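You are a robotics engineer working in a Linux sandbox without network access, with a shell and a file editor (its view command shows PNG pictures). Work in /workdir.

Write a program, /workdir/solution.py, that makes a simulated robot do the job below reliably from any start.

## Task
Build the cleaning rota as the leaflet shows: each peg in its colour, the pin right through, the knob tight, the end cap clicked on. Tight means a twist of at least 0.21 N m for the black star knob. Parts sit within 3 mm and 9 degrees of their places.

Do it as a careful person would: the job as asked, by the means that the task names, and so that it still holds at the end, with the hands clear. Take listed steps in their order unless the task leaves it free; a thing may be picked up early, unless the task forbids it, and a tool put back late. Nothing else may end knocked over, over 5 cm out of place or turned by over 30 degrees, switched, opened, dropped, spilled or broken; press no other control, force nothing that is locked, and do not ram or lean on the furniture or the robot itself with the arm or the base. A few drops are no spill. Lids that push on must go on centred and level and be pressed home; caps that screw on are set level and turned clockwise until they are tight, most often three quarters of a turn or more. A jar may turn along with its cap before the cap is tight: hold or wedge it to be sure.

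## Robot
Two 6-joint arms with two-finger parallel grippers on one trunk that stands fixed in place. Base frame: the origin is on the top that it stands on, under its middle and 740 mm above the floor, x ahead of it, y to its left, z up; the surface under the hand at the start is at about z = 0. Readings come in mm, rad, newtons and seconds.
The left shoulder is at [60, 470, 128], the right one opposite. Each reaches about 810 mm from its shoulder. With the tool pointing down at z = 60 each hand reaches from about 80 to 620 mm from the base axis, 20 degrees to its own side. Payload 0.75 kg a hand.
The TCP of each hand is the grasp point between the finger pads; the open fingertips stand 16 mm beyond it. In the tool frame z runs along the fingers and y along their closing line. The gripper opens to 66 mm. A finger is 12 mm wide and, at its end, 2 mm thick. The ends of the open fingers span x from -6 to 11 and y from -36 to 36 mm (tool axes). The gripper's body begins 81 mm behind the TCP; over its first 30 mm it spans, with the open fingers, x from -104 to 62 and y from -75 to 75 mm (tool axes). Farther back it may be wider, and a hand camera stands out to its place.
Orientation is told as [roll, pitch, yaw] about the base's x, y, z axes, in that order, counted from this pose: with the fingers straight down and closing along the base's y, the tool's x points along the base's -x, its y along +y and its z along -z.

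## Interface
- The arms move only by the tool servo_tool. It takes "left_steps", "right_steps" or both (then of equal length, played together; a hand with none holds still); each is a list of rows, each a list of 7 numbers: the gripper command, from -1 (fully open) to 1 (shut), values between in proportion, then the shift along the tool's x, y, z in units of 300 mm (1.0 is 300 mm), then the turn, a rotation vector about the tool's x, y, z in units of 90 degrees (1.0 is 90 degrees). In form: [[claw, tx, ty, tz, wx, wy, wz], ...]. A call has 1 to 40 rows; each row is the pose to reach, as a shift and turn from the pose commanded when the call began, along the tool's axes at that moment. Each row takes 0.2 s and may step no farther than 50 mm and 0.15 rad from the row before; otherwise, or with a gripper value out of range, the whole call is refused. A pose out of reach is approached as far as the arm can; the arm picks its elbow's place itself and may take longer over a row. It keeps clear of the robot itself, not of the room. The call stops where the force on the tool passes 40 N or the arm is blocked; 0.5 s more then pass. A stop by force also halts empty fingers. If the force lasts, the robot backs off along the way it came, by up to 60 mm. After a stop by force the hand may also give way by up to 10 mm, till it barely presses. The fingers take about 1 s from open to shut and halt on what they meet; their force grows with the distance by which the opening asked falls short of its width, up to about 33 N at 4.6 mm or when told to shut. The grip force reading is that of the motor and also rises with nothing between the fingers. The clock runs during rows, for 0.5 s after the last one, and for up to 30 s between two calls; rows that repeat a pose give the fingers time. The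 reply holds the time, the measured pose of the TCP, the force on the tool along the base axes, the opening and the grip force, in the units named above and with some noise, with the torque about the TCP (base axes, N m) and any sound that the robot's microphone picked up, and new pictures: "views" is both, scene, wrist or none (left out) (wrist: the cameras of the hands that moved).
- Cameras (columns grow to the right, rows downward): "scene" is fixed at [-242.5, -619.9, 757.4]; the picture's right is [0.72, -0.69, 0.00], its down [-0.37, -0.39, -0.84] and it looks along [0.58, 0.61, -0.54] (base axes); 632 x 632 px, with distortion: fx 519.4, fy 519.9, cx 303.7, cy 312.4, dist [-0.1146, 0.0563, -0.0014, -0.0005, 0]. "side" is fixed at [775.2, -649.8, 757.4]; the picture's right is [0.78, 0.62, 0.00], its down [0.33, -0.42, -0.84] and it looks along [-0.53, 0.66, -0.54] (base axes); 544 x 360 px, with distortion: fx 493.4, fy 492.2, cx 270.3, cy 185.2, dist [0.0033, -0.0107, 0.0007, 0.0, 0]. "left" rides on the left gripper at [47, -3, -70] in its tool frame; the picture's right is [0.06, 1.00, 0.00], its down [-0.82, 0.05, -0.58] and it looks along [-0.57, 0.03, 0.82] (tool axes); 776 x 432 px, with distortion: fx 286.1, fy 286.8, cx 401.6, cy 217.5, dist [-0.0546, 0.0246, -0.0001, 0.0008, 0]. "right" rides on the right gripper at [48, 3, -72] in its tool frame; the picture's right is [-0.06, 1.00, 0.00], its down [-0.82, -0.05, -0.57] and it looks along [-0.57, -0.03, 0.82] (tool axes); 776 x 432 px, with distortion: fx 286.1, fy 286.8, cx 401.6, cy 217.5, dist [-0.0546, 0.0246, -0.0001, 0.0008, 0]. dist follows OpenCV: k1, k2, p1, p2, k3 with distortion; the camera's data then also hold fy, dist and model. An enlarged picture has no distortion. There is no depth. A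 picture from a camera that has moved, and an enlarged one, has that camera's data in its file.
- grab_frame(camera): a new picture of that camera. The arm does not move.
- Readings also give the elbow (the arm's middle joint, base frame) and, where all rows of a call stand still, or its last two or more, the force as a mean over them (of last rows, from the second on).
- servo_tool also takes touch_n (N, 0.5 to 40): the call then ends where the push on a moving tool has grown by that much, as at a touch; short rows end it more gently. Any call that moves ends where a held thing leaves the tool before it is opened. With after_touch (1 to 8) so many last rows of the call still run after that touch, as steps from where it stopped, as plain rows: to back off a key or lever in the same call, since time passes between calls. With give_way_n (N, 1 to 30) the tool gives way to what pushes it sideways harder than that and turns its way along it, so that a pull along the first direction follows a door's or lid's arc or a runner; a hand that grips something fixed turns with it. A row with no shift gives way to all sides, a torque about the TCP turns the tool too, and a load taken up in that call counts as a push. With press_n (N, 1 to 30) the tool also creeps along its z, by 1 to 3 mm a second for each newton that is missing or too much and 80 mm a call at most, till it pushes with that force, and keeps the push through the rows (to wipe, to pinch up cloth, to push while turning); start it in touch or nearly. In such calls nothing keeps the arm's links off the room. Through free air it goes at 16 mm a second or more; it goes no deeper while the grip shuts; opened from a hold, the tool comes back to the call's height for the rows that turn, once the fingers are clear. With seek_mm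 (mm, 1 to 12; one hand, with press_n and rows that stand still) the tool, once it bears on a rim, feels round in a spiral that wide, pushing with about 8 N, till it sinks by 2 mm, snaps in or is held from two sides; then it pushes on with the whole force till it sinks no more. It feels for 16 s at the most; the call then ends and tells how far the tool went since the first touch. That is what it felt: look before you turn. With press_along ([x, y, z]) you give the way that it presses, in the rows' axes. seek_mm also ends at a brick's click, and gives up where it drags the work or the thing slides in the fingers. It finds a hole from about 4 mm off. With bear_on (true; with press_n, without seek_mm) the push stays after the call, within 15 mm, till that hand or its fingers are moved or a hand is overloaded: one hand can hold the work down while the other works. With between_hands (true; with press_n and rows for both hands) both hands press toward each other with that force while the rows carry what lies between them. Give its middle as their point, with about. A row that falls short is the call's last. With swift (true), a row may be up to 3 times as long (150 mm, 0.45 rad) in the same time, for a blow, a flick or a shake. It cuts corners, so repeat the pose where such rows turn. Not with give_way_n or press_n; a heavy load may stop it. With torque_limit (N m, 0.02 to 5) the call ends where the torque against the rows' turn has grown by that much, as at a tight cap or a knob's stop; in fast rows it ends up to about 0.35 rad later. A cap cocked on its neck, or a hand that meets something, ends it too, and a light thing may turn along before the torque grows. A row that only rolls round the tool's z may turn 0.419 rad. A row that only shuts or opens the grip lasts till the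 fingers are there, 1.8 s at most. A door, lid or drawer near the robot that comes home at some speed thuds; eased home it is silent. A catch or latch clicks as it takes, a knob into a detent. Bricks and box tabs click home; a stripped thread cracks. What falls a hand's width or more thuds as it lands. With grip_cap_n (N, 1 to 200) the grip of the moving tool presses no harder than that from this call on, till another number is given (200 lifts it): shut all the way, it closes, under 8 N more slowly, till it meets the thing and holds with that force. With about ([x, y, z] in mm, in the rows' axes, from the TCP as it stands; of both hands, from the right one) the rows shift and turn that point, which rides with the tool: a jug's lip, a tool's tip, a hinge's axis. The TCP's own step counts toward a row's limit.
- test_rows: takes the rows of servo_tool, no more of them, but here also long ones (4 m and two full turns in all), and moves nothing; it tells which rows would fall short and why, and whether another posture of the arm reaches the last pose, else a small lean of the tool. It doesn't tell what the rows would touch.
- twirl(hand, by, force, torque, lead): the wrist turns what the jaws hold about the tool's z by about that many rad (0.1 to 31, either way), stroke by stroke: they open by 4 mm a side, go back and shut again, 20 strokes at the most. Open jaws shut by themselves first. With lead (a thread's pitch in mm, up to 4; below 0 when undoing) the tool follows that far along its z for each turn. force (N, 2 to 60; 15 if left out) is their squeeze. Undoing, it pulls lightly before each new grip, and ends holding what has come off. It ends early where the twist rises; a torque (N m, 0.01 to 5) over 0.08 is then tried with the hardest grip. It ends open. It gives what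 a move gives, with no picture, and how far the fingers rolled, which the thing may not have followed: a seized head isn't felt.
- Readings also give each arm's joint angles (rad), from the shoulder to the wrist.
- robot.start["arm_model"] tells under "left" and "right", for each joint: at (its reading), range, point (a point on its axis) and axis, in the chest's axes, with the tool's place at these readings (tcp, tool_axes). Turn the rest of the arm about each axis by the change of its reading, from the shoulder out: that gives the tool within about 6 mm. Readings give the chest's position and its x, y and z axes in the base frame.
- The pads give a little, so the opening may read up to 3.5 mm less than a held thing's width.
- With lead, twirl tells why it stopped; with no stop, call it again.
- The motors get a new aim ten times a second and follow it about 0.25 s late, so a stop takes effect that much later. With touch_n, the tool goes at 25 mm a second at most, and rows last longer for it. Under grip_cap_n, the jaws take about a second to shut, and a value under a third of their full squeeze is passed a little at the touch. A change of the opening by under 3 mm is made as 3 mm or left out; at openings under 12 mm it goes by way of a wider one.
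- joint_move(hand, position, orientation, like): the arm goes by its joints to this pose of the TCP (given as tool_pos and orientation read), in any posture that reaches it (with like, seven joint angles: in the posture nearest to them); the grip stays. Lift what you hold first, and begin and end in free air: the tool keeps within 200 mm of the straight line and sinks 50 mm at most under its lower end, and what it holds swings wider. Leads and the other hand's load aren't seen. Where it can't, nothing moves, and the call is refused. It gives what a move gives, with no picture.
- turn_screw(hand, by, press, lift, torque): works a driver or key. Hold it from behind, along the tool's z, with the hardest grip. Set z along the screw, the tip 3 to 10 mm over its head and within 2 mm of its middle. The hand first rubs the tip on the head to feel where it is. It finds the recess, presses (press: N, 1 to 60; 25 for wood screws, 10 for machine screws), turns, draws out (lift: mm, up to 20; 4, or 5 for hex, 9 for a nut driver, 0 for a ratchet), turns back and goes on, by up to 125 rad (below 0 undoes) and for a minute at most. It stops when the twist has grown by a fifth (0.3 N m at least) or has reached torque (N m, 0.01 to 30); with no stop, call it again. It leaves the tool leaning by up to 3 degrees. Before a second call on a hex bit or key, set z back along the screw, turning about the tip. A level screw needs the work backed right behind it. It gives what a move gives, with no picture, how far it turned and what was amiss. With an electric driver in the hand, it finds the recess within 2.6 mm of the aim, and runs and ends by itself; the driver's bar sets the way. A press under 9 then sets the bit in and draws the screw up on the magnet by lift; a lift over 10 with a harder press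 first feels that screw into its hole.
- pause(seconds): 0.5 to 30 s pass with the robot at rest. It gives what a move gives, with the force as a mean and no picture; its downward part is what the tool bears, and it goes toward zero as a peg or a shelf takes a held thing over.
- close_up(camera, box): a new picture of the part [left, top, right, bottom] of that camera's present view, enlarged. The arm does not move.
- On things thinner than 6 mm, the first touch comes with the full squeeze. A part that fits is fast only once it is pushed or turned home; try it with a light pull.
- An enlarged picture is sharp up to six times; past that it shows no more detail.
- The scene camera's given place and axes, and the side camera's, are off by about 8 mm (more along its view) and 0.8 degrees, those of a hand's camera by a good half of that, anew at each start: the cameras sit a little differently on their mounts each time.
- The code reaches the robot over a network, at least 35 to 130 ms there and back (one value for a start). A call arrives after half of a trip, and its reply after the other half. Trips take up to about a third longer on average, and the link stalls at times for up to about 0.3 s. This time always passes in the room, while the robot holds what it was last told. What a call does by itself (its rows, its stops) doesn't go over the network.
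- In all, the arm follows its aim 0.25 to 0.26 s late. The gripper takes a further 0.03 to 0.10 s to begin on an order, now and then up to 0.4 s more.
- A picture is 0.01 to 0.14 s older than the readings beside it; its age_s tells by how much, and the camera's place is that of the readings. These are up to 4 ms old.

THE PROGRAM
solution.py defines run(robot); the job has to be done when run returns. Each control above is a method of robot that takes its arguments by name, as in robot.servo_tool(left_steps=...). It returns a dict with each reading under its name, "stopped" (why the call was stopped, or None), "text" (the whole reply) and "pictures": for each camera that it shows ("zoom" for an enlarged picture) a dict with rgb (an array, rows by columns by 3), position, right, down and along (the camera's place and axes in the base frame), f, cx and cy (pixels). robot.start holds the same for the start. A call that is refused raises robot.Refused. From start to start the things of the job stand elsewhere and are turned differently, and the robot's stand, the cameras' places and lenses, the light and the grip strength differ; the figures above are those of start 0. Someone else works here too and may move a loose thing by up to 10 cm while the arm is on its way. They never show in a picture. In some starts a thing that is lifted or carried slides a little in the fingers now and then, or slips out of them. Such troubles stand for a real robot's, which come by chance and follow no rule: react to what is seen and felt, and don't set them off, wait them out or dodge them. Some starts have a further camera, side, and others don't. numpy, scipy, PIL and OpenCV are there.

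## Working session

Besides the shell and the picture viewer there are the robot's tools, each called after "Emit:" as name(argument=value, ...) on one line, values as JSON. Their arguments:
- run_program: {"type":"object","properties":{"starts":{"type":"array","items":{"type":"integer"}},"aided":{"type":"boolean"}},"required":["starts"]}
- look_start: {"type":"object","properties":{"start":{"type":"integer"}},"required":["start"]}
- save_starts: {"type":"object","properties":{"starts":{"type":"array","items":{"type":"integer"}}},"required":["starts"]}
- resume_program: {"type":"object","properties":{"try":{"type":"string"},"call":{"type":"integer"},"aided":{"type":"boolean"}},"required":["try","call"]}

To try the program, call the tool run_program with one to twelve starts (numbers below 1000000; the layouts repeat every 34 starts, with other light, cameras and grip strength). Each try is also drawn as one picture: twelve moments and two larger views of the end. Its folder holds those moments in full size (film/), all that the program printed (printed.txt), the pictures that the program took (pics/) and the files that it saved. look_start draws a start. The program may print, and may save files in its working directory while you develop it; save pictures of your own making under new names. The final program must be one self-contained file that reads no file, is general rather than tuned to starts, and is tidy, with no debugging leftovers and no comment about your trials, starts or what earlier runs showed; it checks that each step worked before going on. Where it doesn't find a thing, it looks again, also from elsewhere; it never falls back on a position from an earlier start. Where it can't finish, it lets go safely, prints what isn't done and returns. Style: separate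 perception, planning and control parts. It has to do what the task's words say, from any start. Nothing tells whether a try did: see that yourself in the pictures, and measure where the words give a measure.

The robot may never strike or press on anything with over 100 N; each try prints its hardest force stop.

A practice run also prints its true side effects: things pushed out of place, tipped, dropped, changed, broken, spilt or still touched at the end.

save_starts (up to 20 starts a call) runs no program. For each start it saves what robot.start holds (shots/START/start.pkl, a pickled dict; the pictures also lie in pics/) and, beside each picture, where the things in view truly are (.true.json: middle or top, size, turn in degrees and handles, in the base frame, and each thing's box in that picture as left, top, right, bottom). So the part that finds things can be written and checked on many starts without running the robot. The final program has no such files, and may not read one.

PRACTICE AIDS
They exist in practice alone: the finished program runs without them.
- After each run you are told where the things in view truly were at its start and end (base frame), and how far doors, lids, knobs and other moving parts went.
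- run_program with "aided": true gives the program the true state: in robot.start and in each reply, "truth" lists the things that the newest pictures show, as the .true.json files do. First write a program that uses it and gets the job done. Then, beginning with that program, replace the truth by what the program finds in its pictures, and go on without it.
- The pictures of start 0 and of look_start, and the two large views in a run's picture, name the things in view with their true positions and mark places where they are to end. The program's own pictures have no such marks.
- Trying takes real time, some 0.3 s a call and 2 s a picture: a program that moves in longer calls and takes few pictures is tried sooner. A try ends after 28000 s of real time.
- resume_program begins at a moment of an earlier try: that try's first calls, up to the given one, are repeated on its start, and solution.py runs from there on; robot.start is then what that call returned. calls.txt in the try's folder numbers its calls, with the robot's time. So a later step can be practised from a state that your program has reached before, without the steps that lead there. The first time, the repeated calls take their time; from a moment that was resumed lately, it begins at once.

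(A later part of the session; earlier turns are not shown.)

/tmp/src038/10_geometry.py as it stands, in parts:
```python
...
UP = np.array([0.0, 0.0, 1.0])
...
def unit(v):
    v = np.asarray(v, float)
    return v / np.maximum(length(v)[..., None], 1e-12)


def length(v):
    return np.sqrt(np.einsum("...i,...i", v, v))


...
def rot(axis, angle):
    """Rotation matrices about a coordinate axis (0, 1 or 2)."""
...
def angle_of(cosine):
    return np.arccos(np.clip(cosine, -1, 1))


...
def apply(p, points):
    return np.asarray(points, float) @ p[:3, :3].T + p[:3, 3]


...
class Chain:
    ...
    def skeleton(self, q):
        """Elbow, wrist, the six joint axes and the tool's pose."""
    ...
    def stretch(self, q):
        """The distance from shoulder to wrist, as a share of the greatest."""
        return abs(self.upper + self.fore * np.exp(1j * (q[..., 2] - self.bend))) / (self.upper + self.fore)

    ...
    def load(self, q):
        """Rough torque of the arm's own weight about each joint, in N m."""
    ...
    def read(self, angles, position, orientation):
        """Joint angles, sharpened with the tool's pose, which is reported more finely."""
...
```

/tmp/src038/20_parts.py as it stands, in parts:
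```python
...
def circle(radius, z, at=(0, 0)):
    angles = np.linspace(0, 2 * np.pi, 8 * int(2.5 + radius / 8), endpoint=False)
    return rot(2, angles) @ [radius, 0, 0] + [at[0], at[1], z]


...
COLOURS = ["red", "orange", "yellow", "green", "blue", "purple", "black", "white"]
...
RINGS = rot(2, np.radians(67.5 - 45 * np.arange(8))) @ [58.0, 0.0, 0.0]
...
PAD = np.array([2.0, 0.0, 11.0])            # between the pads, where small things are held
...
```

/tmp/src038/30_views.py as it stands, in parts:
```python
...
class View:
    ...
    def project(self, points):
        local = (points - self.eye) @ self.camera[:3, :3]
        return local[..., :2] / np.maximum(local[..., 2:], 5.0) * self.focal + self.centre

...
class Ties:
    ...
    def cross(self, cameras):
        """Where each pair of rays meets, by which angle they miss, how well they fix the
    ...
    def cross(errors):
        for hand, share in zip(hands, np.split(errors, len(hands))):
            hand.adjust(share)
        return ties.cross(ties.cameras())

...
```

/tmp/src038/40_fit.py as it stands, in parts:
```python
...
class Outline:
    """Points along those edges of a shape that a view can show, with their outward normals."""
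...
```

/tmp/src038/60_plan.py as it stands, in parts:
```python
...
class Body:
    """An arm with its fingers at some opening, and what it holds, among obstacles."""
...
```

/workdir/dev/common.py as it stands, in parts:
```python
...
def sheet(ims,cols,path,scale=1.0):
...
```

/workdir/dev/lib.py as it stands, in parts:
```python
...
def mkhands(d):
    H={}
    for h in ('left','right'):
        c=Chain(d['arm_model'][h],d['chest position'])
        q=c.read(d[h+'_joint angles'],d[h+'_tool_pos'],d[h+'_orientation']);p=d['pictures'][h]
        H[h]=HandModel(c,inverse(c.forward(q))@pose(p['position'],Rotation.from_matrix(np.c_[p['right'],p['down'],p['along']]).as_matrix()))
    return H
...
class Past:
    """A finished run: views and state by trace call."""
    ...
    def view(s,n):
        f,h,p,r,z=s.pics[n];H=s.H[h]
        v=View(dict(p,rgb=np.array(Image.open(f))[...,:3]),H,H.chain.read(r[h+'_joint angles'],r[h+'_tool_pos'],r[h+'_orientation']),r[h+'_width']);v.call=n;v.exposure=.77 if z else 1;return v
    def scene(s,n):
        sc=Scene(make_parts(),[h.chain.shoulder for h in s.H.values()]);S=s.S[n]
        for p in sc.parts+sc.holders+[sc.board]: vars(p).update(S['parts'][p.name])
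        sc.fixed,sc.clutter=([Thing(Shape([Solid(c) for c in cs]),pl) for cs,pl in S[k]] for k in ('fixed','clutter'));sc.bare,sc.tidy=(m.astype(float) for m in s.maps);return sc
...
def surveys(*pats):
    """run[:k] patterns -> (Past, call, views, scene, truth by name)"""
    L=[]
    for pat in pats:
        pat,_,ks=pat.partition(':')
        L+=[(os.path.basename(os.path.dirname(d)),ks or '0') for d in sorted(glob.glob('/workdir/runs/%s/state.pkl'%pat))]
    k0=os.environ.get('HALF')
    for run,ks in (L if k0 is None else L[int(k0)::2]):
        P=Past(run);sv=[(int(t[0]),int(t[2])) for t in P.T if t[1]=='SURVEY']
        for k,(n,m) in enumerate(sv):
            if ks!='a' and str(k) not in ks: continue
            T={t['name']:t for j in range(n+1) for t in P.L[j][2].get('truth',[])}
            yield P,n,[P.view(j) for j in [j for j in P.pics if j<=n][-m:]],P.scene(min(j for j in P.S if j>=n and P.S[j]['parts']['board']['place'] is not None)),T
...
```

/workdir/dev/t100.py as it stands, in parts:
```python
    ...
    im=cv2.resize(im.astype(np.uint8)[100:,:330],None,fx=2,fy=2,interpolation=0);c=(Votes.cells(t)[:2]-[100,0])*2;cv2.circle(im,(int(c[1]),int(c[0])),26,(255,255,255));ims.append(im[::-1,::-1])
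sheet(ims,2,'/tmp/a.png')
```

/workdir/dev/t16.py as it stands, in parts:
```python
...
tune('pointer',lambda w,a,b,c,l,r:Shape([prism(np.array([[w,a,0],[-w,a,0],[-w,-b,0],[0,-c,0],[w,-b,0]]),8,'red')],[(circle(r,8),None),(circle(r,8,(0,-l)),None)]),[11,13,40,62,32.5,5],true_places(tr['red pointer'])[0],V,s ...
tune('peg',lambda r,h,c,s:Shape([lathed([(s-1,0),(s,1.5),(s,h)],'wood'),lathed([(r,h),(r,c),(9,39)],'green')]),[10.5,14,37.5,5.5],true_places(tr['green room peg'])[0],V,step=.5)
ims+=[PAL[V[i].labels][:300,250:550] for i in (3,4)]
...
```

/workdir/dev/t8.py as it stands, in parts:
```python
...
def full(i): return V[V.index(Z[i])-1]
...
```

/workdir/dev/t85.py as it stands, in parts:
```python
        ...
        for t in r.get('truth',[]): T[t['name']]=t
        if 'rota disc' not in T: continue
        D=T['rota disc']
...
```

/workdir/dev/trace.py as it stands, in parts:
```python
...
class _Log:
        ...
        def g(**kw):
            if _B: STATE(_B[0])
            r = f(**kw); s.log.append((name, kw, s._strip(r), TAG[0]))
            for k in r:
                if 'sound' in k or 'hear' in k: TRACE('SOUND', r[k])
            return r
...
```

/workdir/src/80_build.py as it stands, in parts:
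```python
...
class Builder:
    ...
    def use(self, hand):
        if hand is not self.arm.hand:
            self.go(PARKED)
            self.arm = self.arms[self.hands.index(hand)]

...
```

```bash
cd /workdir/runs; s(){ echo "== $1"; awk -v a=$2 -v b=$3 '$1>=a && $1<=b' $1/trace.txt | cut -c1-130 | sed 's/  */ /g'; }; s 038_start11 449 470; s 038_start19 753 772; s 038_start19 1085 1115;  s 038_start16 600 630
```

```text
== 038_start11
450 held #184 s0.73 v0.41 [0.0 0 0 -0.2 0 0] or #185 s0.73 v0.41 [0.0 0 0 -0.1 0 0]
450 track board #186 s0.87 v0.32 [-0.3 -0.1 0.1 -0.1 0.1 0]
450 track disc #187 s0.86 v0.31 [0.1 0.1 0.1 0 0.1 0]
451 down 28 1.17 -0.87 0.38 2.4
452 down 25 -1.30 0.62 -0.38 4.3
453 down 22 -0.68 0.63 0.02 4.1
455 held #188 s0.74 v0.41 [0.0 0 0 -0.1 0 0] or #189 s0.74 v0.41 [0.0 0 0 -0.1 0 0]
455 zoom #190 s0.73 v0.84 [0.1 -0.1 -0.2 0.3 -0.2 0.2]
455 track board #191 s0.87 v0.31 [0.1 0.2 0 0 0 0]
455 track disc #192 s0.86 v0.31 [0.0 0 0 0 0 0]
455 zoom #193 s0.87 v0.42 [0.0 0 0 0 -0.1 0]
456 down 19.5 -0.44 0.60 -0.34 4.9
457 down 17.8 0.13 0.44 -0.10 5.0
458 down 15 -0.05 0.03 -0.71 4.0
459 down 13 -0.33 -0.17 -0.63 6.5
460 down 10.5 -1.24 -0.69 -1.59 10.5
461 down 8.7 0.64 0.51 0.23 5.4
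462 down 6.9 -0.30 -0.11 0.22 5.7
463 down 5.0 -0.27 -0.18 -0.04 5.1
464 down 3.2 0.38 -0.32 0.07 5.3
465 down 1.4 -0.02 -0.23 0.05 5.3
468 track disc #194 s0.87 v0.39 [-1.3 0.3 -0.1 0 0 1.4]
468 track purple peg #195 s0.61 v0.58 [-0.1 0.1 0 -0.2 0.7 0]
468 hole red peg #196 s0.59 v1.00
== 038_start19
753 held #244 s0.77 v0.44 [-0.1 -0.3 1.0 0.3 0.1 0] or #245 s0.79 v0.43 [-0.4 -0.3 1.5 0.3 0.2 0.1]
755 held #246 s0.68 v0.43 [0.0 -0.1 0.1 -0.1 0.3 0] or #247 s0.71 v0.43 [0.1 -0.1 0.1 0.1 0.6 0]
755 track board #248 s0.82 v0.19 [-0.5 0.1 0.2 -0.1 0 0]
755 track disc #249 s0.75 v0.23 [0.2 -0.1 -0.1 0.1 0.1 -0.1]
756 down 28 0.88 0.22 -0.36 3.2
757 down 25 -0.78 -0.78 0.32 3.9
758 down 22 -0.16 -0.16 0.16 3.7
760 held #250 s0.67 v0.43 [0.0 0 0 0 0.2 0] or #251 s0.67 v0.43 [0.1 0 0 0 0.3 0]
760 zoom #252 s0.69 v0.91 [0.0 0 -0.1 0.1 -0.4 -0.1]
760 track board #253 s0.80 v0.17 [0.0 0.2 0 0 0 0]
760 track disc #254 s0.74 v0.21 [0 0 0 0.1 0 0]
760 zoom #255 s0.79 v0.33 [0 0 0 0 -0.1 0]
761 down 19.5 -0.04 -0.37 0.57 3.5
762 down 17.8 0.07 -0.37 -0.04 3.0
763 down 15 -0.64 0.45 -0.51 4.1
764 down 13 -0.57 0.46 -0.84 5.9
765 down 10.5 -0.78 -0.37 0.36 3.8
766 down 8.7 -0.45 -0.63 0.22 4.6
767 down 6.9 -0.48 -0.37 0.07 4.3
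768 down 5.0 -0.27 -0.54 -0.02 4.2
769 down 3.2 -0.56 -0.10 0.07 3.6
770 down 1.4 -0.25 -0.22 -0.18 3.6
== 038_start19
1086 held #359 s0.79 v0.42 [-0.1 -0.3 0.7 -0.7 0.1 0] or #360 s0.81 v0.42 [-0.3 -0.3 1.0 -0.7 0.2 0]
1088 held #361 s0.68 v0.42 [-0.1 0 0.1 -0.4 -0.1 0] or #362 s0.68 v0.42 [-0.1 0 0.2 -0.4 -0.1 0]
1088 track board #363 s0.83 v0.35 [0.1 0.1 0.5 0 0 0]
1088 track disc #364 s0.68 v0.28 [0.0 -0.4 -0.1 0 -0.2 0]
1089 down 28 0.65 -0.57 1.35 -1.1
1090 down 25 1.40 -0.23 1.32 2.4
1091 down 22 -0.92 -1.23 -0.00 3.1
1093 held #365 s0.68 v0.42 [0 0 0.1 -0.1 0 0] or #366 s0.69 v0.42 [-0.1 0 0.1 -0.1 0 0]
1093 zoom #367 s0.73 v0.88 [0.0 0 -0.1 0.3 -0.2 0.1]
1093 track board #368 s0.86 v0.34 [0.4 0.2 0.1 0 0 0]
1093 track disc #369 s0.69 v0.26 [0 0 0 0 0 0]
1093 zoom #370 s0.72 v0.40 [-0.1 0 -0.1 -0.2 0 0]
1094 down 19.5 -0.67 -0.76 -0.99 4.2
1095 down 17.8 -0.21 -0.45 0.07 2.7
1096 down 15 -0.64 0.49 -0.48 4.2
1097 down 13 -0.20 0.13 -0.26 4.4
1098 down 10.5 -0.12 -0.28 -0.67 4.4
1099 down 8.7 0.10 -0.58 -0.29 4.3
1100 down 6.9 -0.36 0.17 0.17 4.5
1101 down 5.0 -0.27 -0.01 -0.20 3.7
1102 down 3.2 -0.15 0.08 0.02 3.9
1103 down 1.4 0.12 -0.39 -0.58 4.7
1106 track disc #371 s0.74 v0.37 [-0.4 -0.2 0 0.1 0 0]
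1106 track orange peg #372 s0.60 v0.59 [-0.1 0 -0.1 -0.3 -0.3 0.2]
1106 hole yellow peg #373 s0.87 v1.00
1115 track board #374 s0.80 v1.13 [-0.4 -0.4 -0.5 0 0 0]
1115 track spacer #375 s0.00 v0.00 [0.0 0 0 0 0 0]
1115 track disc #376 s0.79 v1.71 [0.4 0.2 0.1 0 0.1 -0.1]
1115 track pointer #377 s0.86 v1.87 [-0.1 -0.1 -0.3 -0.5 0.9 -0.7]
1115 track pin #378 s0.65 v1.74 [-0.4 -0.1 -0.1 -0.2 -0.2 0.2]
1115 track red peg #379 s0.56 v1.55 [0.1 0.3 0 -0.1 -0.1 0.1]
1115 track orange peg #380 s0.55 v1.35 [-0.1 -0.3 -0.5 -0.3 0 0.2]
1115 hole yellow peg #381 s0.89 v3.00
1115 track green peg #382 s0.55 v1.51 [-0.1 0.7 0.1 0.9 0.3 -0.1]
1115 track purple peg #383 s0.64 v1.73 [0 0.2 0.3 0 0.2 -0.1]
1115 track black peg #384 s0.60 v1.38 [0.1 0 0.2 0.3 0.2 0.2]
1115 track white peg #385 s0.47 v1.47 [-0.1 0.6 0 -0.4 -0.2 0.2]
1115 SETBACK orange peg it is not in its place, or has jolted others out of theirs 
== 038_start16
600 held #193 s0.72 v0.56 [0.1 0.1 -0.1 0.1 -0.6 0] or #194 s0.71 v0.57 [0.2 0.1 -0.2 0.1 -0.7 0]
602 held #195 s0.69 v0.57 [0.1 -0.1 0 0.2 0.3 -0.1] or #196 s0.69 v0.57 [0.1 -0.1 0 0.2 0.3 -0.1]
602 track board #197 s0.83 v0.21 [0.1 -0.3 -0.5 0 0 0.1]
602 track disc #198 s0.73 v0.30 [0.0 0.3 0.2 0.1 -0.1 -0.1]
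603 down 28 0.64 -0.02 -0.27 4.9
604 down 25 -0.36 0.13 0.45 4.6
605 down 22 -0.68 -0.01 -0.16 4.5
607 held #199 s0.62 v0.57 [0.0 0 -0.2 0 -0.2 0] or #200 s0.62 v0.56 [0.1 0 -0.3 0 -0.3 0]
607 zoom #201 s0.64 v1.21 [0.0 0 0 -0.2 0.2 -0.1]
607 track board #202 s0.82 v0.20 [-0.1 0.2 0.1 0 0 0]
607 track disc #203 s0.68 v0.30 [0.0 0 0 0 0 0]
607 zoom #204 s0.67 v0.39 [0.0 0 0.1 0 0 0]
608 down 19.5 -0.53 0.43 0.49 3.2
609 down 17.8 -0.20 0.75 0.35 4.6
610 down 16.9 -0.05 0.95 2.18 0.4
611 down 16.3 -0.05 0.95 1.58 0.7
614 held #205 s0.67 v0.57 [0 0 0.1 0.1 -0.1 -0.1] or #206 s0.67 v0.57 [-0.1 0 0.1 0.1 -0.1 -0.1]
614 track board #207 s0.82 v0.20 [0.2 0.2 0.1 0 0 0]
614 track disc #208 s0.74 v0.30 [0 0 -0.1 0 0 -0.1]
615 down 28 -0.30 0.24 -0.64 4.5
616 down 25 -0.35 -0.44 0.48 4.4
617 down 22 1.53 0.06 2.27 2.1
619 held #209 s0.60 v0.57 [0.0 0 -0.1 0 -0.2 0] or #210 s0.60 v0.57 [0.0 0 -0.2 0 -0.2 0]
619 zoom #211 s0.64 v1.21 [0.1 0 -0.1 0 0.2 0]
619 track board #212 s0.82 v0.20 [0.2 0.3 -0.3 0 0 0.1]
619 track disc #213 s0.66 v0.31 [0.0 -0.2 0 0.1 -0.1 -0.1]
619 zoom #214 s0.66 v0.41 [-0.3 -0.3 -0.1 0.1 0.1 0]
620 down 19.5 1.06 0.81 1.49 3.6
621 down 17.8 0.71 0.58 0.69 3.5
622 down 16.9 0.31 -0.14 -0.23 4.6
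623 down 15 0.02 -0.32 -0.79 4.2
624 down 13 -0.31 -0.47 -1.83 4.7
625 down 10.5 -1.08 -0.90 -2.38 4.7
628 held #215 s0.66 v0.57 [0.0 0.1 0 0.2 -0.1 -0.1] or #216 s0.66 v0.57 [0.0 0.1 0.1 0.2 -0.1 -0.1]
628 track board #217 s0.81 v0.21 [0.5 -0.5 0.1 0 0 0.1]
628 track disc #218 s0.71 v0.30 [0.4 0 0.1 -0.2 0 2.7]
629 down 28 -0.38 1.08 0.48 -0.6
630 down 25 -1.06 -0.29 -0.51 5.0
```

```bash
cd /workdir/dev; cat > t105.py <<'E'
from lib import *
rows=[]
for d in sorted(sum((glob.glob('/workdir/runs/%s/state.pkl'%p) for p in sys.argv[1:]),[])):
    run=d.split('/')[-2];P=Past(run);cur=None
    for t in P.T:
        if t[1]!='down': continue
        n=int(t[0]);S=P.S.get(n) or P.S[n-1]
        if not S['load'] or 'peg' not in S['load'][0]: continue
        h=float(t[2]);T={x['name']:x for x in P.L[n][2].get('truth',[])};side=('left','right')[S['arm']];H=P.H[side];r=P.L[n][2]
        tool=H.tool(H.chain.read(r[side+'_joint angles'],r[side+'_tool_pos'],r[side+'_orientation']));col=S['load'][0].split()[0]
        if h==28: cur=dict(run=run,n=n,col=col,side=side,steps=[],k=sum(p['built'] for k,p in S['parts'].items() if 'peg' in k));rows.append(cur)
        if cur is None or 'rota disc' not in T or col+' room peg' not in T: continue
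        cur['steps'].append(dict(n=n,h=h,miss=np.array(t[3:6],float),push=float(t[6]),disc=T['rota disc'],peg=T[col+' room peg'],tool=tool,load=S['load'][1],dp=S['parts']['disc']['place'],T=T))
pickle.dump(rows,open('/tmp/ins.pkl','wb'))
rows=[r for r in rows if any(s['h']<16 for s in r['steps'])];print(len(rows))
for r in rows:
    st=r['steps'];t0=st[0]['disc']['tilt']
    if any(s['disc']['tilt']!=0 for s in st):
        s=[s for s in st if s['h']==15][0];R=s['tool'][:3,:3];x=unit(R[:,0]*[1,1,0]);y=np.cross(UP,x);rad=unit(s['dp'][:3,:3]@RINGS[COLOURS.index(r['col'])])
        print(r['run'][1:3]+'_'+r['run'][9:],r['n'],r['col'][:3],r['k'],'tilt',''.join('%d'%s['disc']['tilt']+('|' if s['h']==15 else '') for s in st),'miss xy',' '.join('%.1f,%.1f'%(s['miss']@x,s['miss']@y) for s in st if 12<s['h']<18),'rad %.0f'%np.degrees(np.arctan2(rad@y,rad@x)),'pegtilt',s['peg']['tilt'])
E
python3 t105.py '028*' '031*' '033*' '037*' '038*'
```

```text
212
31_1 262 red 2 tilt 000000|0000001 miss xy 0.4,0.3 0.2,0.1 0.1,-0.1 rad -164 pegtilt 0
31_12 414 yel 5 tilt 0000000|1000000 miss xy 0.9,0.8 -0.1,0.4 0.9,0.5 0.7,0.1 rad 141 pegtilt 0
31_2 651 ora 6 tilt 000000|0000001 miss xy -0.5,-0.1 -0.1,-0.1 0.5,0.0 rad 67 pegtilt 0
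31_4 436 bla 4 tilt 000002|2 miss xy 0.4,-0.3 0.3,-0.9 0.1,-1.1 rad -164 pegtilt 2
31_4 448 bla 4 tilt 000001|34 miss xy -0.3,-0.2 -0.4,-0.3 -0.3,-0.8 rad -164 pegtilt 2
33_10 589 bla 4 tilt 00000000|2100000 miss xy -0.1,0.6 0.1,0.8 -0.1,0.6 0.1,0.4 0.1,0.3 rad -151 pegtilt 0
33_13 458 yel 5 tilt 000000|1000000 miss xy -0.3,-0.0 0.5,-0.6 0.6,-1.0 rad -22 pegtilt 1
33_7 354 red 2 tilt 000000|0000003 miss xy -0.3,-0.1 -0.4,-0.0 -0.9,-0.5 rad -22 pegtilt 1
33_7 467 whi 1 tilt 000000|2000000 miss xy -0.4,0.1 -0.5,0.1 -1.0,0.4 rad 134 pegtilt 0
38_11 451 pur 7 tilt 000000|2430000 miss xy 0.2,-0.4 0.1,0.0 0.2,0.3 rad -30 pegtilt 1
38_16 615 ora 6 tilt 0000000|03 miss xy -0.8,0.5 0.0,0.3 0.3,0.1 0.5,-0.2 rad 45 pegtilt 0
38_16 641 ora 6 tilt 00000000|00223 miss xy 0.1,0.9 -0.2,0.8 -0.4,-0.4 0.1,-0.8 0.4,-0.5 rad 45 pegtilt 0
38_16 659 ora 6 tilt 000000|10023 miss xy 0.1,-0.2 -0.4,-0.2 0.2,-0.8 rad 45 pegtilt 0
38_16 1179 blu 4 tilt 000000|0000001 miss xy 0.4,0.0 -0.2,0.3 -0.5,-0.1 rad 26 pegtilt 73
38_19 756 pur 7 tilt 000000|1000000 miss xy -0.3,0.2 0.8,0.1 0.7,0.0 rad 165 pegtilt 0
```

```bash
cd /workdir/dev; cat > t106.py <<'E'
from lib import *
rows=pickle.load(open('/tmp/ins.pkl','rb'))
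for grp in (('031','033'),('037','038')):
    R=[r for r in rows if r['run'][:3] in grp];print(grp)
    for h in (22,19.5,17.8,16.9,16.3,15,13,10.5,8.7,6.9,5,3.2):
        S=[s for r in R for s in r['steps'] if abs(s['h']-h)<.25]
        if not S: continue
        m=np.array([s['miss'] for s in S]);rad=unit(np.array([(s['tool'][:3,3]-[60,470 if r['side']=='left' else -470,0])*[1,1,0] for r in R for s in r['steps'] if abs(s['h']-h)<.25]));a=(m*rad).sum(1);b=(m*np.cross(UP,rad)).sum(1)
        print('  h%4.1f n%3d rad %5.2f±%.2f tan %5.2f±%.2f z %5.2f±%.2f  P<.45 %.2f'%(h,len(S),a.mean(),a.std(),b.mean(),b.std(),m[:,2].mean(),m[:,2].std(),(np.hypot(a,b)<.45).mean()))
import matplotlib;matplotlib.use('Agg');import matplotlib.pyplot as plt
f,ax=plt.subplots(1,3,figsize=(15,5))
for r in rows:
    S={s['h']:s for s in r['steps']}
    if 15 in S and 13 in S and S[15]['peg']['tilt']<10:
        s=S[15];m=-(0.65*s['miss']+0.35*S[13]['miss']);bad=S[13]['disc']['tilt']>0 or s['disc']['tilt']>0
        for a,x in zip(ax,(s['tool'][:3,0],s['dp'][:3,:3]@RINGS[COLOURS.index(r['col'])],s['tool'][:3,3]-[60,470 if r['side']=='left' else -470,0])):
            x=unit(x*[1,1,0]);a.plot(m@x,m@np.cross(UP,x),'ro' if bad else 'k.')
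for a,t in zip(ax,('peg offset: tool x','disc radial','arm radial')): a.set_title(t);a.axis([-1.4,1.4,-1.4,1.4]);a.grid()
plt.tight_layout();plt.savefig('/tmp/a.png',dpi=80)
E
python3 t106.py
```

```text
('031', '033')
  h22.0 n143 rad  0.11±0.73 tan -0.03±0.51 z  0.20±0.95  P<.45 0.27
  h19.5 n143 rad  0.12±0.61 tan -0.07±0.46 z -0.02±1.05  P<.45 0.36
  h17.8 n143 rad  0.06±0.60 tan -0.02±0.41 z  0.02±0.97  P<.45 0.36
  h16.9 n 56 rad  0.26±0.62 tan -0.09±0.43 z  0.11±1.03  P<.45 0.20
  h16.3 n 38 rad  0.19±0.73 tan -0.06±0.45 z  0.09±0.97  P<.45 0.13
  h15.0 n116 rad -0.04±0.45 tan  0.03±0.32 z -0.15±0.83  P<.45 0.54
  h13.0 n113 rad -0.06±0.42 tan -0.01±0.31 z -0.12±0.81  P<.45 0.54
  h10.5 n110 rad -0.02±0.41 tan  0.00±0.30 z -0.11±0.70  P<.45 0.63
  h 8.7 n108 rad  0.02±0.42 tan  0.04±0.30 z  0.01±0.69  P<.45 0.60
('037', '038')
  h22.0 n103 rad -0.05±0.50 tan -0.04±0.57 z -0.08±0.60  P<.45 0.36
  h19.5 n103 rad -0.08±0.46 tan -0.01±0.39 z -0.04±0.55  P<.45 0.52
  h17.8 n103 rad -0.02±0.39 tan -0.02±0.33 z -0.12±0.41  P<.45 0.55
  h16.9 n 28 rad  0.24±0.58 tan -0.05±0.33 z  0.14±0.64  P<.45 0.36
  h16.3 n 13 rad  0.34±0.56 tan  0.09±0.32 z  0.38±0.80  P<.45 0.15
  h15.0 n 96 rad -0.11±0.37 tan -0.02±0.25 z -0.18±0.39  P<.45 0.67
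  h13.0 n 96 rad -0.09±0.32 tan -0.02±0.34 z -0.12±0.42  P<.45 0.59
  h10.5 n 96 rad -0.07±0.36 tan -0.04±0.32 z -0.18±0.46  P<.45 0.59
  h 8.7 n 95 rad  0.03±0.39 tan -0.00±0.30 z -0.04±0.43  P<.45 0.58
  h 6.9 n 95 rad -0.03±0.39 tan  0.01±0.31 z -0.08±0.42  P<.45 0.68
  h 5.0 n 95 rad -0.04±0.40 tan  0.01±0.35 z -0.14±0.50  P<.45 0.69
  h 3.2 n 93 rad -0.04±0.32 tan -0.01±0.25 z -0.11±0.34  P<.45 0.70Traceback (most recent call last):
  File "/workdir/dev/t106.py", line 10, in <module>
    import matplotlib;matplotlib.use('Agg');import matplotlib.pyplot as plt
    ^^^^^^^^^^^^^^^^^
ModuleNotFoundError: No module named 'matplotlib'
```

View /tmp/a.png

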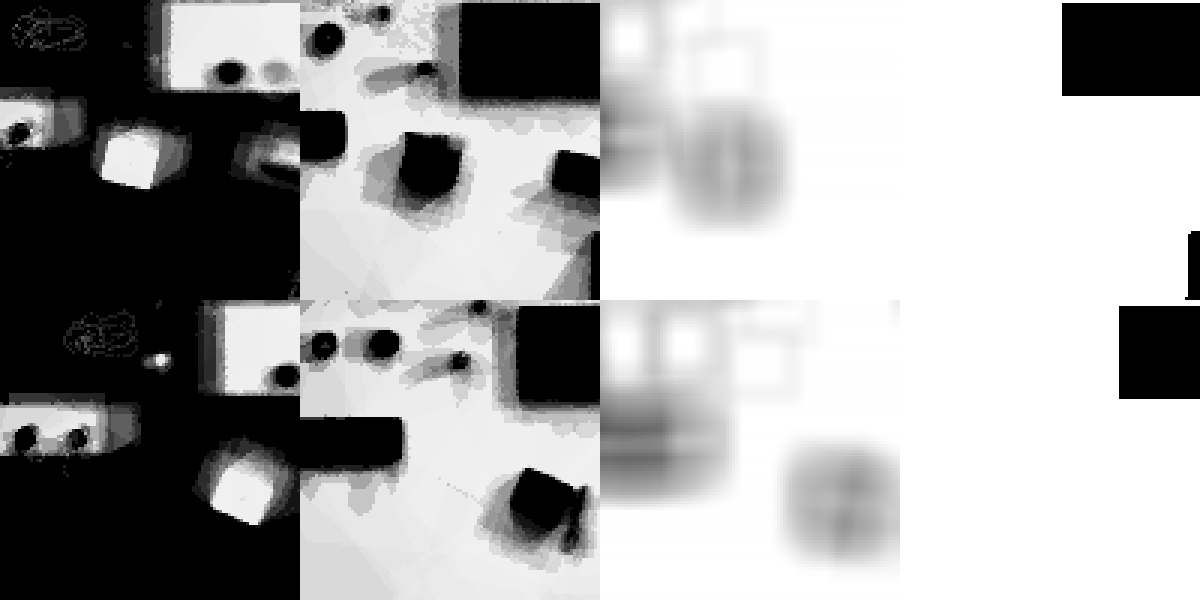

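```bash
cd /workdir/dev; cat > t106.py <<'E'
from lib import *
rows=pickle.load(open('/tmp/ins.pkl','rb'));ims=[np.full((400,400,3),255,np.uint8) for _ in range(3)]
for a,t in zip(ims,('peg offset: tool x','disc radial','arm radial')):
    cv2.putText(a,t,(5,15),0,.5,(0,0,0));[cv2.circle(a,(200,200),int(140*r),(190,190,190)) for r in (.02,.5,1)]
for r in rows:
    S={s['h']:s for s in r['steps']}
    if 15 in S and 13 in S and S[15]['peg']['tilt']<10:
        s=S[15];m=-(0.65*s['miss']+0.35*S[13]['miss']);bad=S[13]['disc']['tilt']>0 or s['disc']['tilt']>0
        for a,x in zip(ims,(s['tool'][:3,0],s['dp'][:3,:3]@RINGS[COLOURS.index(r['col'])],s['tool'][:3,3]-[60,470 if r['side']=='left' else -470,0])):
            x=unit(x*[1,1,0]);cv2.circle(a,(int(200+140*m@x),int(200-140*m@np.cross(UP,x))),5 if bad else 2,(255,0,0) if bad else (0,0,0),-1)
sheet(ims,3,'/tmp/a.png')
# true minus believed offset of held peg from its hole, in tool axes
E=[]
for r in rows:
    st=[s for s in r['steps'] if s['h']<20 and s['disc']['tilt']==0]
    if len(st)<8 or st[0]['peg']['tilt']>10: continue
    ring=RINGS[COLOURS.index(r['col'])];e=[]
    for s in st:
        true=np.array(s['peg']['centre'])-s['disc']['centre']-rot(2,np.radians(s['disc']['yaw']))@ring+14*UP
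        bel=apply(s['tool']@s['load'],19.5*UP)-apply(s['dp'],ring);x=unit(s['tool'][:3,0]*[1,1,0]);e.append(np.array([x,np.cross(UP,x),UP])@(true-bel))
    E.append((r['run'],np.mean(e,0),st[0]['peg']['tilt'],np.degrees(np.arctan2(st[0]['load'][0,2],-st[0]['load'][2,2]))))
A=np.array([e[1] for e in E]);p=np.array([e[3] for e in E]);print(len(A),A.mean(0),A.std(0),np.bincount([int(e[2]) for e in E]))
for lo,hi in((-60,-20),(-20,-8),(-8,8),(8,20),(20,60)):
    k=(p>lo)&(p<hi);print(lo,hi,k.sum(),A[k].mean(0),A[k].std(0))
E
python3 t106.py 2>&1 | grep -v Warn
```

```text
  k=(p>lo)&(p<hi);print(lo,hi,k.sum(),A[k].mean(0),A[k].std(0))
  ret = um.true_divide(
  ret = _var(a, axis=axis, dtype=dtype, out=out, ddof=ddof,
  arrmean = um.true_divide(arrmean, div, out=arrmean,
  ret = um.true_divide(
198 [-0.17 -0.01 -0.07] [0.38 0.38 0.17] [146  52]
-60 -20 25 [-0.27 -0.01  0.08] [0.4  0.36 0.14]
-20 -8 58 [-0.17 -0.04 -0.01] [0.32 0.34 0.16]
-8 8 93 [-0.23 -0.   -0.12] [0.35 0.39 0.14]
8 20 0 [nan nan nan] [nan nan nan]
20 60 22 [ 0.23  0.01 -0.18] [0.3  0.44 0.15]
```

View /tmp/a.png

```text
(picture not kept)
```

```bash
cd /workdir/dev; cat > t107.py <<'E'
from lib import *
for a in sys.argv[1:]:
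    run,lo,hi=a.split(':');P=Past(run);print(run)
    for n in range(int(lo),int(hi)+1):
        name,kw,r,_=P.L[n];S=P.S[n-1];side=('left','right')[S['arm']];H=P.H[side]
        if side+'_tool_pos' not in r: continue
        q=H.chain.read(r[side+'_joint angles'],r[side+'_tool_pos'],r[side+'_orientation']);t=H.tool(q)
        x=' / '.join(l for l in r['text'].split('\n') if not l.startswith(('left_','right_','chest','t:','left joints','truth')))[:230]
        print(n,len(kw.get(side+'_steps',[])),apply(t,PAD).round(),'lean%.0f st%.3f'%(np.degrees(angle_of(-t[2,2])),H.chain.stretch(q)),q.round(1),'load',None if not S['load'] else (t@S['load'][1])[:3,3].round(1),'f%.0f'%r[side+'_ft_force'][2],x if 'reach' in x or 'stop' in x else '')
E
python3 t107.py 038_start18:201:203 038_start19:350:353 038_start19:506:507 038_start22:273:276 038_start16:805:808 038_start11:826:830
```

```text
038_start18
201 2 [318. 205.  81.] lean53 st0.976 [1.  1.  0.6 0.8 0.9 2.1] load [316.1 204.9  28.1] f-3 
202 2 [318. 205.  75.] lean54 st0.973 [1.  1.  0.7 0.8 0.8 2.1] load [316.2 204.7  22.2] f-2 
203 2 [316. 205.  72.] lean54 st0.972 [1.  1.  0.7 0.8 0.8 2.1] load [313.5 204.7  19.5] f-3 
038_start19
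350 20 [190. -36.  58.] lean53 st0.659 [ 1.6  0.4  1.9 -1.1  1.  -1. ] load [189.4 -35.7  30.4] f4 
351 2 [190. -36.  54.] lean53 st0.658 [ 1.6  0.4  1.9 -1.1  1.  -1. ] load [189.9 -36.4  25.8] f3 
352 1 [190. -36.  54.] lean53 st0.658 [ 1.6  0.4  1.9 -1.1  1.  -1. ] load [189.8 -36.5  25.7] f3 
353 5 [190. -37.  53.] lean53 st0.658 [ 1.6  0.4  1.9 -1.1  1.  -1. ] load [190.1 -36.5  25.8] f2 right hand out of reach, approached as far as the arm can: row 2 (row 2: the arm would meet the robot's body; short by 4.0 mm and 0.017 rad) / right joints allow a turn about the tool's z of: [0.0, -2.094]
038_start19
506 20 [ 224. -193.  182.] lean20 st0.685 [ 1.2 -0.1  1.8 -0.3  1.5 -1.5] load [ 209.6 -190.9  158.6] f4 
507 11 [191. -36.  53.] lean52 st0.660 [ 1.6  0.4  1.9 -1.   1.  -1. ] load [191.6 -36.3  25.7] f5 right hand out of reach, approached as far as the arm can: row 11 (row 11: the arm would meet the robot's body; short by 3.0 mm and 0.017 rad) / right joints allow a turn about the tool's z of: [0.0, -2.094]
038_start22
273 12 [114.  55.  48.] lean1 st0.905 [ 1.5  0.7  1.1 -0.1  1.3  0.3] load [114.7  55.6  22. ] f-2 
274 1 [114.  55.  48.] lean1 st0.906 [ 1.5  0.7  1.1 -0.1  1.3  0.3] load [114.7  55.6  22.2] f-1 
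275 5 [113.  52.  37.] lean1 st0.897 [ 1.5  0.7  1.1 -0.1  1.3  0.3] load [113.8  51.9  10.8] f3 
276 2 [114.  56.  42.] lean1 st0.906 [ 1.5  0.7  1.1 -0.1  1.3  0.3] load [114.6  56.6  15.6] f-0 
038_start16
805 16 [136.  52.  37.] lean23 st0.983 [ 1.5  1.   0.6 -0.2  1.8 -1.2] load [110.9  66.3  36.2] f-1 
806 1 [136.  52.  37.] lean23 st0.983 [ 1.5  1.   0.6 -0.2  1.8 -1.2] load [110.9  66.4  36.2] f0 
807 5 [140.  49.  20.] lean23 st0.975 [ 1.5  1.   0.6 -0.2  1.8 -1.2] load [115.5  63.5  19.2] f2 
808 2 [138.  52.  28.] lean23 st0.982 [ 1.5  1.   0.6 -0.2  1.8 -1.2] load [113.7  66.6  26.7] f-1 
038_start11
826 3 [169. 414.  14.] lean28 st0.375 [-0.6 -0.1  2.6  0.1  1.2  2.9] load None f5 
827 2 [172. 414.  13.] lean27 st0.376 [-0.6 -0.1  2.6  0.1  1.2  2.9] load None f3 
828 4 [169. 412.  47.] lean28 st0.400 [-0.7 -0.2  2.5  0.1  1.3  2.9] load [160.9 441.4  45.1] f-8 
829 1 [169. 412.  47.] lean28 st0.401 [-0.7 -0.2  2.5  0.1  1.3  2.9] load [160.8 441.4  45.4] f-8 
830 2 [169. 413.  55.] lean29 st0.406 [-0.7 -0.2  2.5  0.1  1.4  2.9] load [163.9 439.9  53.8] f-9 
```

```bash
cd /workdir/dev; cat > t108.py <<'E'
from lib import *
# closest passes by the trunk
out=[]
for d in sorted(glob.glob('/workdir/runs/03[1378]*/state.pkl')):
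    P=Past(d.split('/')[-2])
    for n,(name,kw,r,_) in enumerate(P.L):
        for side,H in P.H.items():
            if side+'_steps' in kw:
                q=H.chain.read(r[side+'_joint angles'],r[side+'_tool_pos'],r[side+'_orientation']);e,w,_,t=H.chain.skeleton(q)
                B=Body(H,r[side+'_width'],[]);c=apply(t,B.centres);g=length(c[:,:2])-B.radii;l=np.linspace(w,apply(t,[0,0,-135]),6);k=length(l[:,:2]).argmin()
                out.append((min(g.min(),length(l[k,:2])-40),g.min(),c[g.argmin()].round(),length(l[k,:2]),l[k].round(),P.run,n,'body' in r['text']))
out.sort(key=lambda o:o[0]);seen=set()
for o in out:
    k=(o[5],o[6]//30,o[7])
    if k not in seen and (len(seen)<14 or o[7]): seen.add(k);print('%.0f grip %.0f %s link %.0f %s %s %d %s'%o)
E
python3 t108.py; grep -n "^103[1-3]\|^116[7-9]\|^117[0-9]\|^1095\|^34[1-4]" ../runs/038_start16/trace.txt | cut -c1-150;  grep -n "^95[0-2]\|^841\|^101[2-9]\|^102[0-2]" ../runs/038_start19/trace.txt | cut -c1-150; grep -n "^49[0-3]" ../runs/038_start20/trace.txt | cut -c1-150; cat t82.py
```

```text
35 grip 35 [ 41. -32. 141.] link 100 [ 71. -70. 262.] 033_start5 370 False
38 grip 38 [ 18. -52. 156.] link 122 [  58. -108.  202.] 038_start19 186 False
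39 grip 39 [ 53.  18. 146.] link 99 [ 94. -33. 259.] 037_start9 264 False
39 grip 39 [ 40. -40. 164.] link 111 [104. -39. 279.] 037_start6 567 False
39 grip 39 [ 56. -16. 102.] link 110 [ 93. -60. 151.] 037_start15 539 False
39 grip 39 [ 56. -16.  99.] link 111 [ 93. -60. 148.] 037_start15 540 False
40 grip 40 [ 41. -39. 164.] link 111 [105. -37. 278.] 037_start6 404 False
40 grip 40 [ 54.  20. 138.] link 100 [ 95. -32. 250.] 037_start9 347 False
41 grip 41 [ 54.  20. 120.] link 99 [ 94. -32. 233.] 037_start9 270 False
41 grip 41 [ 17. -55. 140.] link 126 [  56. -112.  184.] 038_start19 178 False
41 grip 41 [ 52. -25. 134.] link 130 [114. -64. 176.] 038_start16 1142 False
41 grip 41 [ 52. -26. 175.] link 130 [114. -64. 217.] 038_start16 1138 False
42 grip 56 [ 45. -68.  58.] link 82 [ 31. -76. 182.] 038_start19 351 False
42 grip 56 [ 45. -69.  58.] link 82 [ 31. -76. 182.] 038_start19 353 True
43 grip 55 [ 46. -67.  61.] link 83 [ 34. -75. 185.] 038_start19 507 True
227 grip 232 [ 31. 247. 154.] link 267 [ -2. 267. 280.] 033_start13 579 True
307 grip 329 [162. 316.  62.] link 347 [154. 311. 186.] 033_start10 1002 True
332 grip 394 [195. 364.  70.] link 372 [168. 333. 195.] 033_start10 682 True
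224:341 RED PEG left -15.0 0.6  t468 cpu64
225:344   track red peg  #105 s0.12 v0.76 [-2.7 2.4 0 0 0 0]
226:344 SETBACK red peg it is not where it was 
652:1031   track disc  #377 s0.82 v0.53 [-0.2 0.3 0 0 0 0]
653:1031   track blue peg  #378 s0.52 v0.54 [-1.4 0.1 -3.5 0.8 -2.5 0.3]
654:1031 BLACK PEG left 0.0 0.3  t1723 cpu190
655:1033   track black peg  #379 s0.13 v0.72 [1.1 6.2 0 0 0 0]
656:1033 SETBACK black peg it is not where it was 
672:1095 RED PEG right 70.0 5.2 relay t1777 cpu222
709:1167   track disc  #418 s0.60 v0.24 [0.0 0 0.2 -0.2 0 -1.4]
710:1167   track red peg  #419 s0.62 v0.57 [0.0 -0.2 -0.1 0.1 0.6 -0.2]
711:1167 BLUE PEG left -15.0 0.7  t2004 cpu232
712:1169   track blue peg  #420 s0.43 v0.64 [3.1 1.6 0.1 0 0 0]
713:1174   shut 19.5 [-0.3 -0.2 -0.5] [-0.1 -0.2 0.6]
714:1176   held #421 s0.38 v0.52 [0.4 1.0 0.3 -0.5 0.4 0.1] SLID #422 s0.54 v0.50 [2.8 -0.1 -1.0 0.1 0.4 -0.1]
715:1178   held #423 s0.54 v0.51 [0.1 -0.2 -0.1 0.4 -0.3 -0.2] or #424 s0.54 v0.50 [0.4 -0.2 -0.5 0.4 -1.1 -0.2]
716:1178   track board  #425 s0.83 v0.33 [-0.2 0.1 0.1 0 0 0.1]
717:1178   track disc  #426 s0.83 v0.38 [0 0 -0.2 0.1 -0.1 -0.1]
718:1179   down 28 -0.09 -0.49 -0.56 1.9
455:841   track board  #272 s0.80 v1.11 [0.3 0.1 -0.2 0.1 -0.1 0]
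456:841   track spacer  #273 s0.00 v0.00 [0.0 0 0 0 0 0]
457:841   track disc  #274 s0.70 v1.63 [0.0 0.1 0.1 0 0 0]
458:841   track pointer  #275 s0.84 v1.84 [0.0 0.2 0.2 0 0.1 0]
459:841   track pin  #276 s0.63 v1.70 [0.1 0.2 0 0.2 -0.1 -0.5]
460:841   track red peg  #277 s0.58 v1.53 [0 0 -0.1 0 0.1 0.5]
461:841   track purple peg  #278 s0.64 v1.73 [-0.1 0 -0.2 0.1 0 0]
462:841   track black peg  #279 s0.62 v1.37 [-0.1 -0.1 -0.3 -0.2 0.1 0.3]
463:841   track white peg  #280 s0.48 v1.45 [0.0 0 -0.4 -0.2 -0.2 0.1]
464:841   hole orange peg #281 s0.75 v6.00
465:841   hole yellow peg #282 s0.77 v6.00
466:841   hole blue peg #283 s0.74 v3.64
467:841 found ora 0.38 yel 0.44 gre 0.46 blu 0.43 col 0.65 kno 0.79 cap 0.89 pla 0.90
468:841 GREEN PEG left 70.0 4.4 relay t1523 cpu167
535:950 BLUE PEG right 87.0 3.8 relay t1623 cpu187
536:952   track blue peg  #326 s0.32 v0.89 [-2.7 2.0 0 0 0 0.3]
537:952 SETBACK blue peg it is not where it was 
539:1012   track board  #327 s0.81 v1.13 [0.2 0.1 -0.2 0 0 0]
540:1012   track spacer  #328 s0.00 v0.00 [0.0 0 0 0 0 0]
541:1012   track disc  #329 s0.79 v1.78 [0.1 -0.2 0.3 0.1 0.2 0.1]
542:1012   track pointer  #330 s0.85 v1.92 [0 -0.1 -0.3 0 -1.2 -0.2]
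543:1012   track pin  #331 s0.65 v1.80 [0.0 0.4 0.1 0.4 -0.1 -0.1]
544:1012   track red peg  #332 s0.56 v1.58 [0.1 -0.1 0.1 0 0 0.1]
545:1012   track yellow peg  #333 s0.59 v1.76 [0.3 -0.2 -0.3 -0.5 -1.0 0.3]
546:1012   track green peg  #334 s0.55 v1.56 [-0.3 0.4 0 0.5 0.3 -0.3]
547:1012   track purple peg  #335 s0.63 v1.72 [-0.1 0.1 -0.2 0.2 0.2 -0.3]
548:1012   track black peg  #336 s0.60 v1.32 [0 0.1 0 0.2 0.2 0.3]
549:1012   track white peg  #337 s0.48 v1.46 [0 0 0.1 0.1 0.1 0.2]
550:1012   hole orange peg #338 s0.82 v6.75
551:1012   hole blue peg #339 s0.74 v3.82
552:1012 found ora 0.36 blu 0.43 col 0.66 kno 0.82 cap 0.89 pla 0.93
553:1012 ORANGE PEG left -146.3 0.5 relay t1856 cpu231
554:1015   track orange peg  #340 s0.55 v0.81 [-0.3 -0.1 0 0 0 0.7]
555:1020   shut 38.0 [0.4 -0.3 -1.1] [0 -0.2 0.8]
556:1022   held #341 s0.53 v0.51 [-0.1 -0.2 0.5 -0.1 0.2 -0.1] or #342 s0.57 v0.50 [-0.5 -0.1 1.6 0.3 -5.7 -0.1]
360:490   track board  #188 s0.81 v1.07 [0.2 0.2 -0.4 0 0 0]
361:490   track spacer  #189 s0.00 v0.00 [0.0 0 0 0 0 0]
362:490   track disc  #190 s0.82 v1.58 [0.3 -0.1 0.4 0 -0.2 -0.1]
363:490   track pointer  #191 s0.83 v1.77 [-0.2 0.5 0.7 -0.9 0.7 0]
364:490   track pin  #192 s0.70 v1.79 [-0.2 -0.1 -1.0 0.3 0.8 -0.3]
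365:490   track red peg  #193 s0.60 v1.71 [-0.2 0.4 -1.7 -0.1 0.4 0.1]
366:490   track orange peg  #194 s0.62 v1.13 [0.2 0.1 -0.9 -0.2 0.3 -0.2]
367:490   track yellow peg  #195 s0.64 v1.35 [0.0 -0.1 -1.2 -0.2 0.5 0]
368:490   track green peg  #196 s0.60 v1.40 [0.2 0 -0.3 0.1 -0.2 -0.7]
369:490   track blue peg  #197 s0.64 v1.14 [-0.1 0 -1.4 0.3 0.4 -0.2]
370:490   track purple peg  #198 s0.61 v1.66 [0 0.3 -0.2 0.4 -0.2 0]
371:490   track black peg  #199 s0.56 v1.24 [0.7 -0.3 0.9 -0.2 -0.9 0.1]
372:490   track white peg  #200 s0.45 v1.37 [-0.1 0.1 -0.6 -0.3 0.1 0.2]
373:490 COLLAR left -15.0 0.3  t713 cpu67
374:493   track collar  #201 s0.12 v1.00 [-3.0 3.2 0 0 0 0]
375:493 SETBACK collar it is not where it was 
from lib import *
# replays the survey that ends at a trace call; compares with the truth
for a in sys.argv[1:]:
    run,n=a.split(':');P=Past(run);n=int(n)
    sv=[(int(t[0]),int(t[2])) for t in P.T if t[1]=='SURVEY' and int(t[0])<=n][-1]
    V=[P.view(k) for k in [k for k in P.pics if k<=sv[0]][-sv[1]:]];I=[P.view(k) for k in P.pics if sv[0]<k<=n]
    sc=P.scene(sv[0]);t0=time.time();s0=P.scene([int(t[0]) for t in P.T if t[1]=='SPACER'][0]);sc.foreign=ndimage.binary_dilation(Votes.footprint([t.shape.corners for t in s0.clutter]),iterations=2)
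    if I: sc.track(sc.board,I);print('astray',[p.name for p in sc.review(I)])
    votes=Votes(V);sc.take_stock(votes);T={}
    for k in range(n+1):
        for t in P.L[k][2].get('truth',[]): T[t['name']]=t
    for p in sc.parts:
        if p.done or not p.handled: continue
        t=[t for k,t in T.items() if all(w in k for w in p.name.split())]
        print(' ',p.name,'built'*bool(p.built),None if p.place is None else '%.2f %s t%d'%(p.score,p.middle.round(),np.degrees(angle_of(p.place[2,2]))),'| true',t and (t[0]['centre'],t[0]['tilt']))
    print('%.0f s'%(time.time()-t0))
```

```bash
cd /workdir/dev; (python3 t82.py 038_start19:841 038_start19:1012 038_start11:538 > /tmp/o1 &  python3 t82.py 038_start16:763 038_start16:1095 > /tmp/o2; wait; cat /tmp/o1 /tmp/o2); cat > t109.py <<'E'
from lib import *
ims=[]
for a in sys.argv[1:]:
    run,n=a.split(':');P=Past(run);n=int(n);sc=P.scene(n)
    for k in [k for k in P.pics if k<=n][-3:]:
        v=P.view(k);c=v.project(sc.named['disc'].middle);s=2.2;c[1]=min(c[1],105)
        im=cv2.warpAffine(v.rgb,np.array([[s,0,260-s*c[0]],[0,s,200-s*c[1]]]),(520,400),flags=cv2.INTER_CUBIC)
        for p in sc.parts:
            if p.is_peg and not p.done and p.place is not None:
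                for q in v.project(Outline(p.shape,p.place,v).points): cv2.circle(im,tuple(int(a) for a in (q-c)*s+[260,200]),1,(255,0,255),-1)
        ims.append(im)
sheet(ims,3,'/tmp/a.png')
E
python3 t109.py 038_start19:841 038_start16:763 038_start16:1095
```

```text
astray []
  orange peg  0.38 [267. 170.  48.] t89 | true ([265.0, 175.0, 49.0], 90)
  yellow peg  0.44 [274. 227.  48.] t90 | true ([272.0, 233.0, 49.0], 91)
  green peg  0.46 [332. 205.  48.] t90 | true ([329.0, 212.0, 49.0], 90)
  blue peg  0.42 [325. 144.  48.] t89 | true ([323.0, 150.0, 48.0], 90)
  purple peg built 0.78 [329. 114.  40.] t0 | true ([328.0, 120.0, 42.0], 0)
13 s
astray []
  orange peg  0.36 [268. 171.  48.] t89 | true ([265.0, 176.0, 49.0], 90)
  blue peg  0.43 [325. 143.  48.] t89 | true ([323.0, 150.0, 48.0], 90)
  purple peg built 0.78 [327. 113.  40.] t0 | true ([326.0, 119.0, 42.0], 0)
12 s
astray []
  red peg  0.49 [393. 356.  28.] t90 | true ([391.0, 354.0, 29.0], 90)
  blue peg  0.75 [164. 412.  10.] t90 | true ([163.0, 410.0, 10.0], 90)
  purple peg built 1.05 [282. 400.  40.] t0 | true ([280.0, 399.0, 42.0], 0)
  black peg  0.36 [335. 432.  37.] t180 | true ([333.0, 431.0, 38.0], 180)
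10 s
astray ['white peg']
  red peg  0.77 [490. 174.  10.] t90 | true ([497.0, 172.0, 11.0], 90)
  orange peg built 0.89 [346.  33.  41.] t0 | true ([352.0, 32.0, 41.0], 0)
  yellow peg  0.50 [265.   1.  28.] t90 | true ([271.0, 1.0, 28.0], 90)
  green peg  0.44 [287.  -8.  33.] t110 | true ([293.0, -8.0, 34.0], 110)
  blue peg  0.68 [267. 105.  38.] t17 | true ([267.0, 97.0, 48.0], 83)
  black peg  None | true ([342.0, 64.0, 48.0], 90)
  white peg  0.69 [367. 106.  50.] t20 | true ([373.0, 105.0, 51.0], 19)
15 s
astray ['red peg', 'blue peg']
  red peg  0.75 [414. -68.  10.] t90 | true ([420.0, -69.0, 11.0], 90)
  orange peg built 0.89 [345.  31.  41.] t0 | true ([352.0, 30.0, 41.0], 0)
  yellow peg  0.53 [264.  -1.  28.] t90 | true ([270.0, -2.0, 29.0], 90)
  blue peg  0.59 [257. 104.  40.] t17 | true ([262.0, 109.0, 48.0], 91)
  black peg  0.58 [330. 134.  36.] t45 | true ([362.0, 69.0, 49.0], 90)
13 s
```

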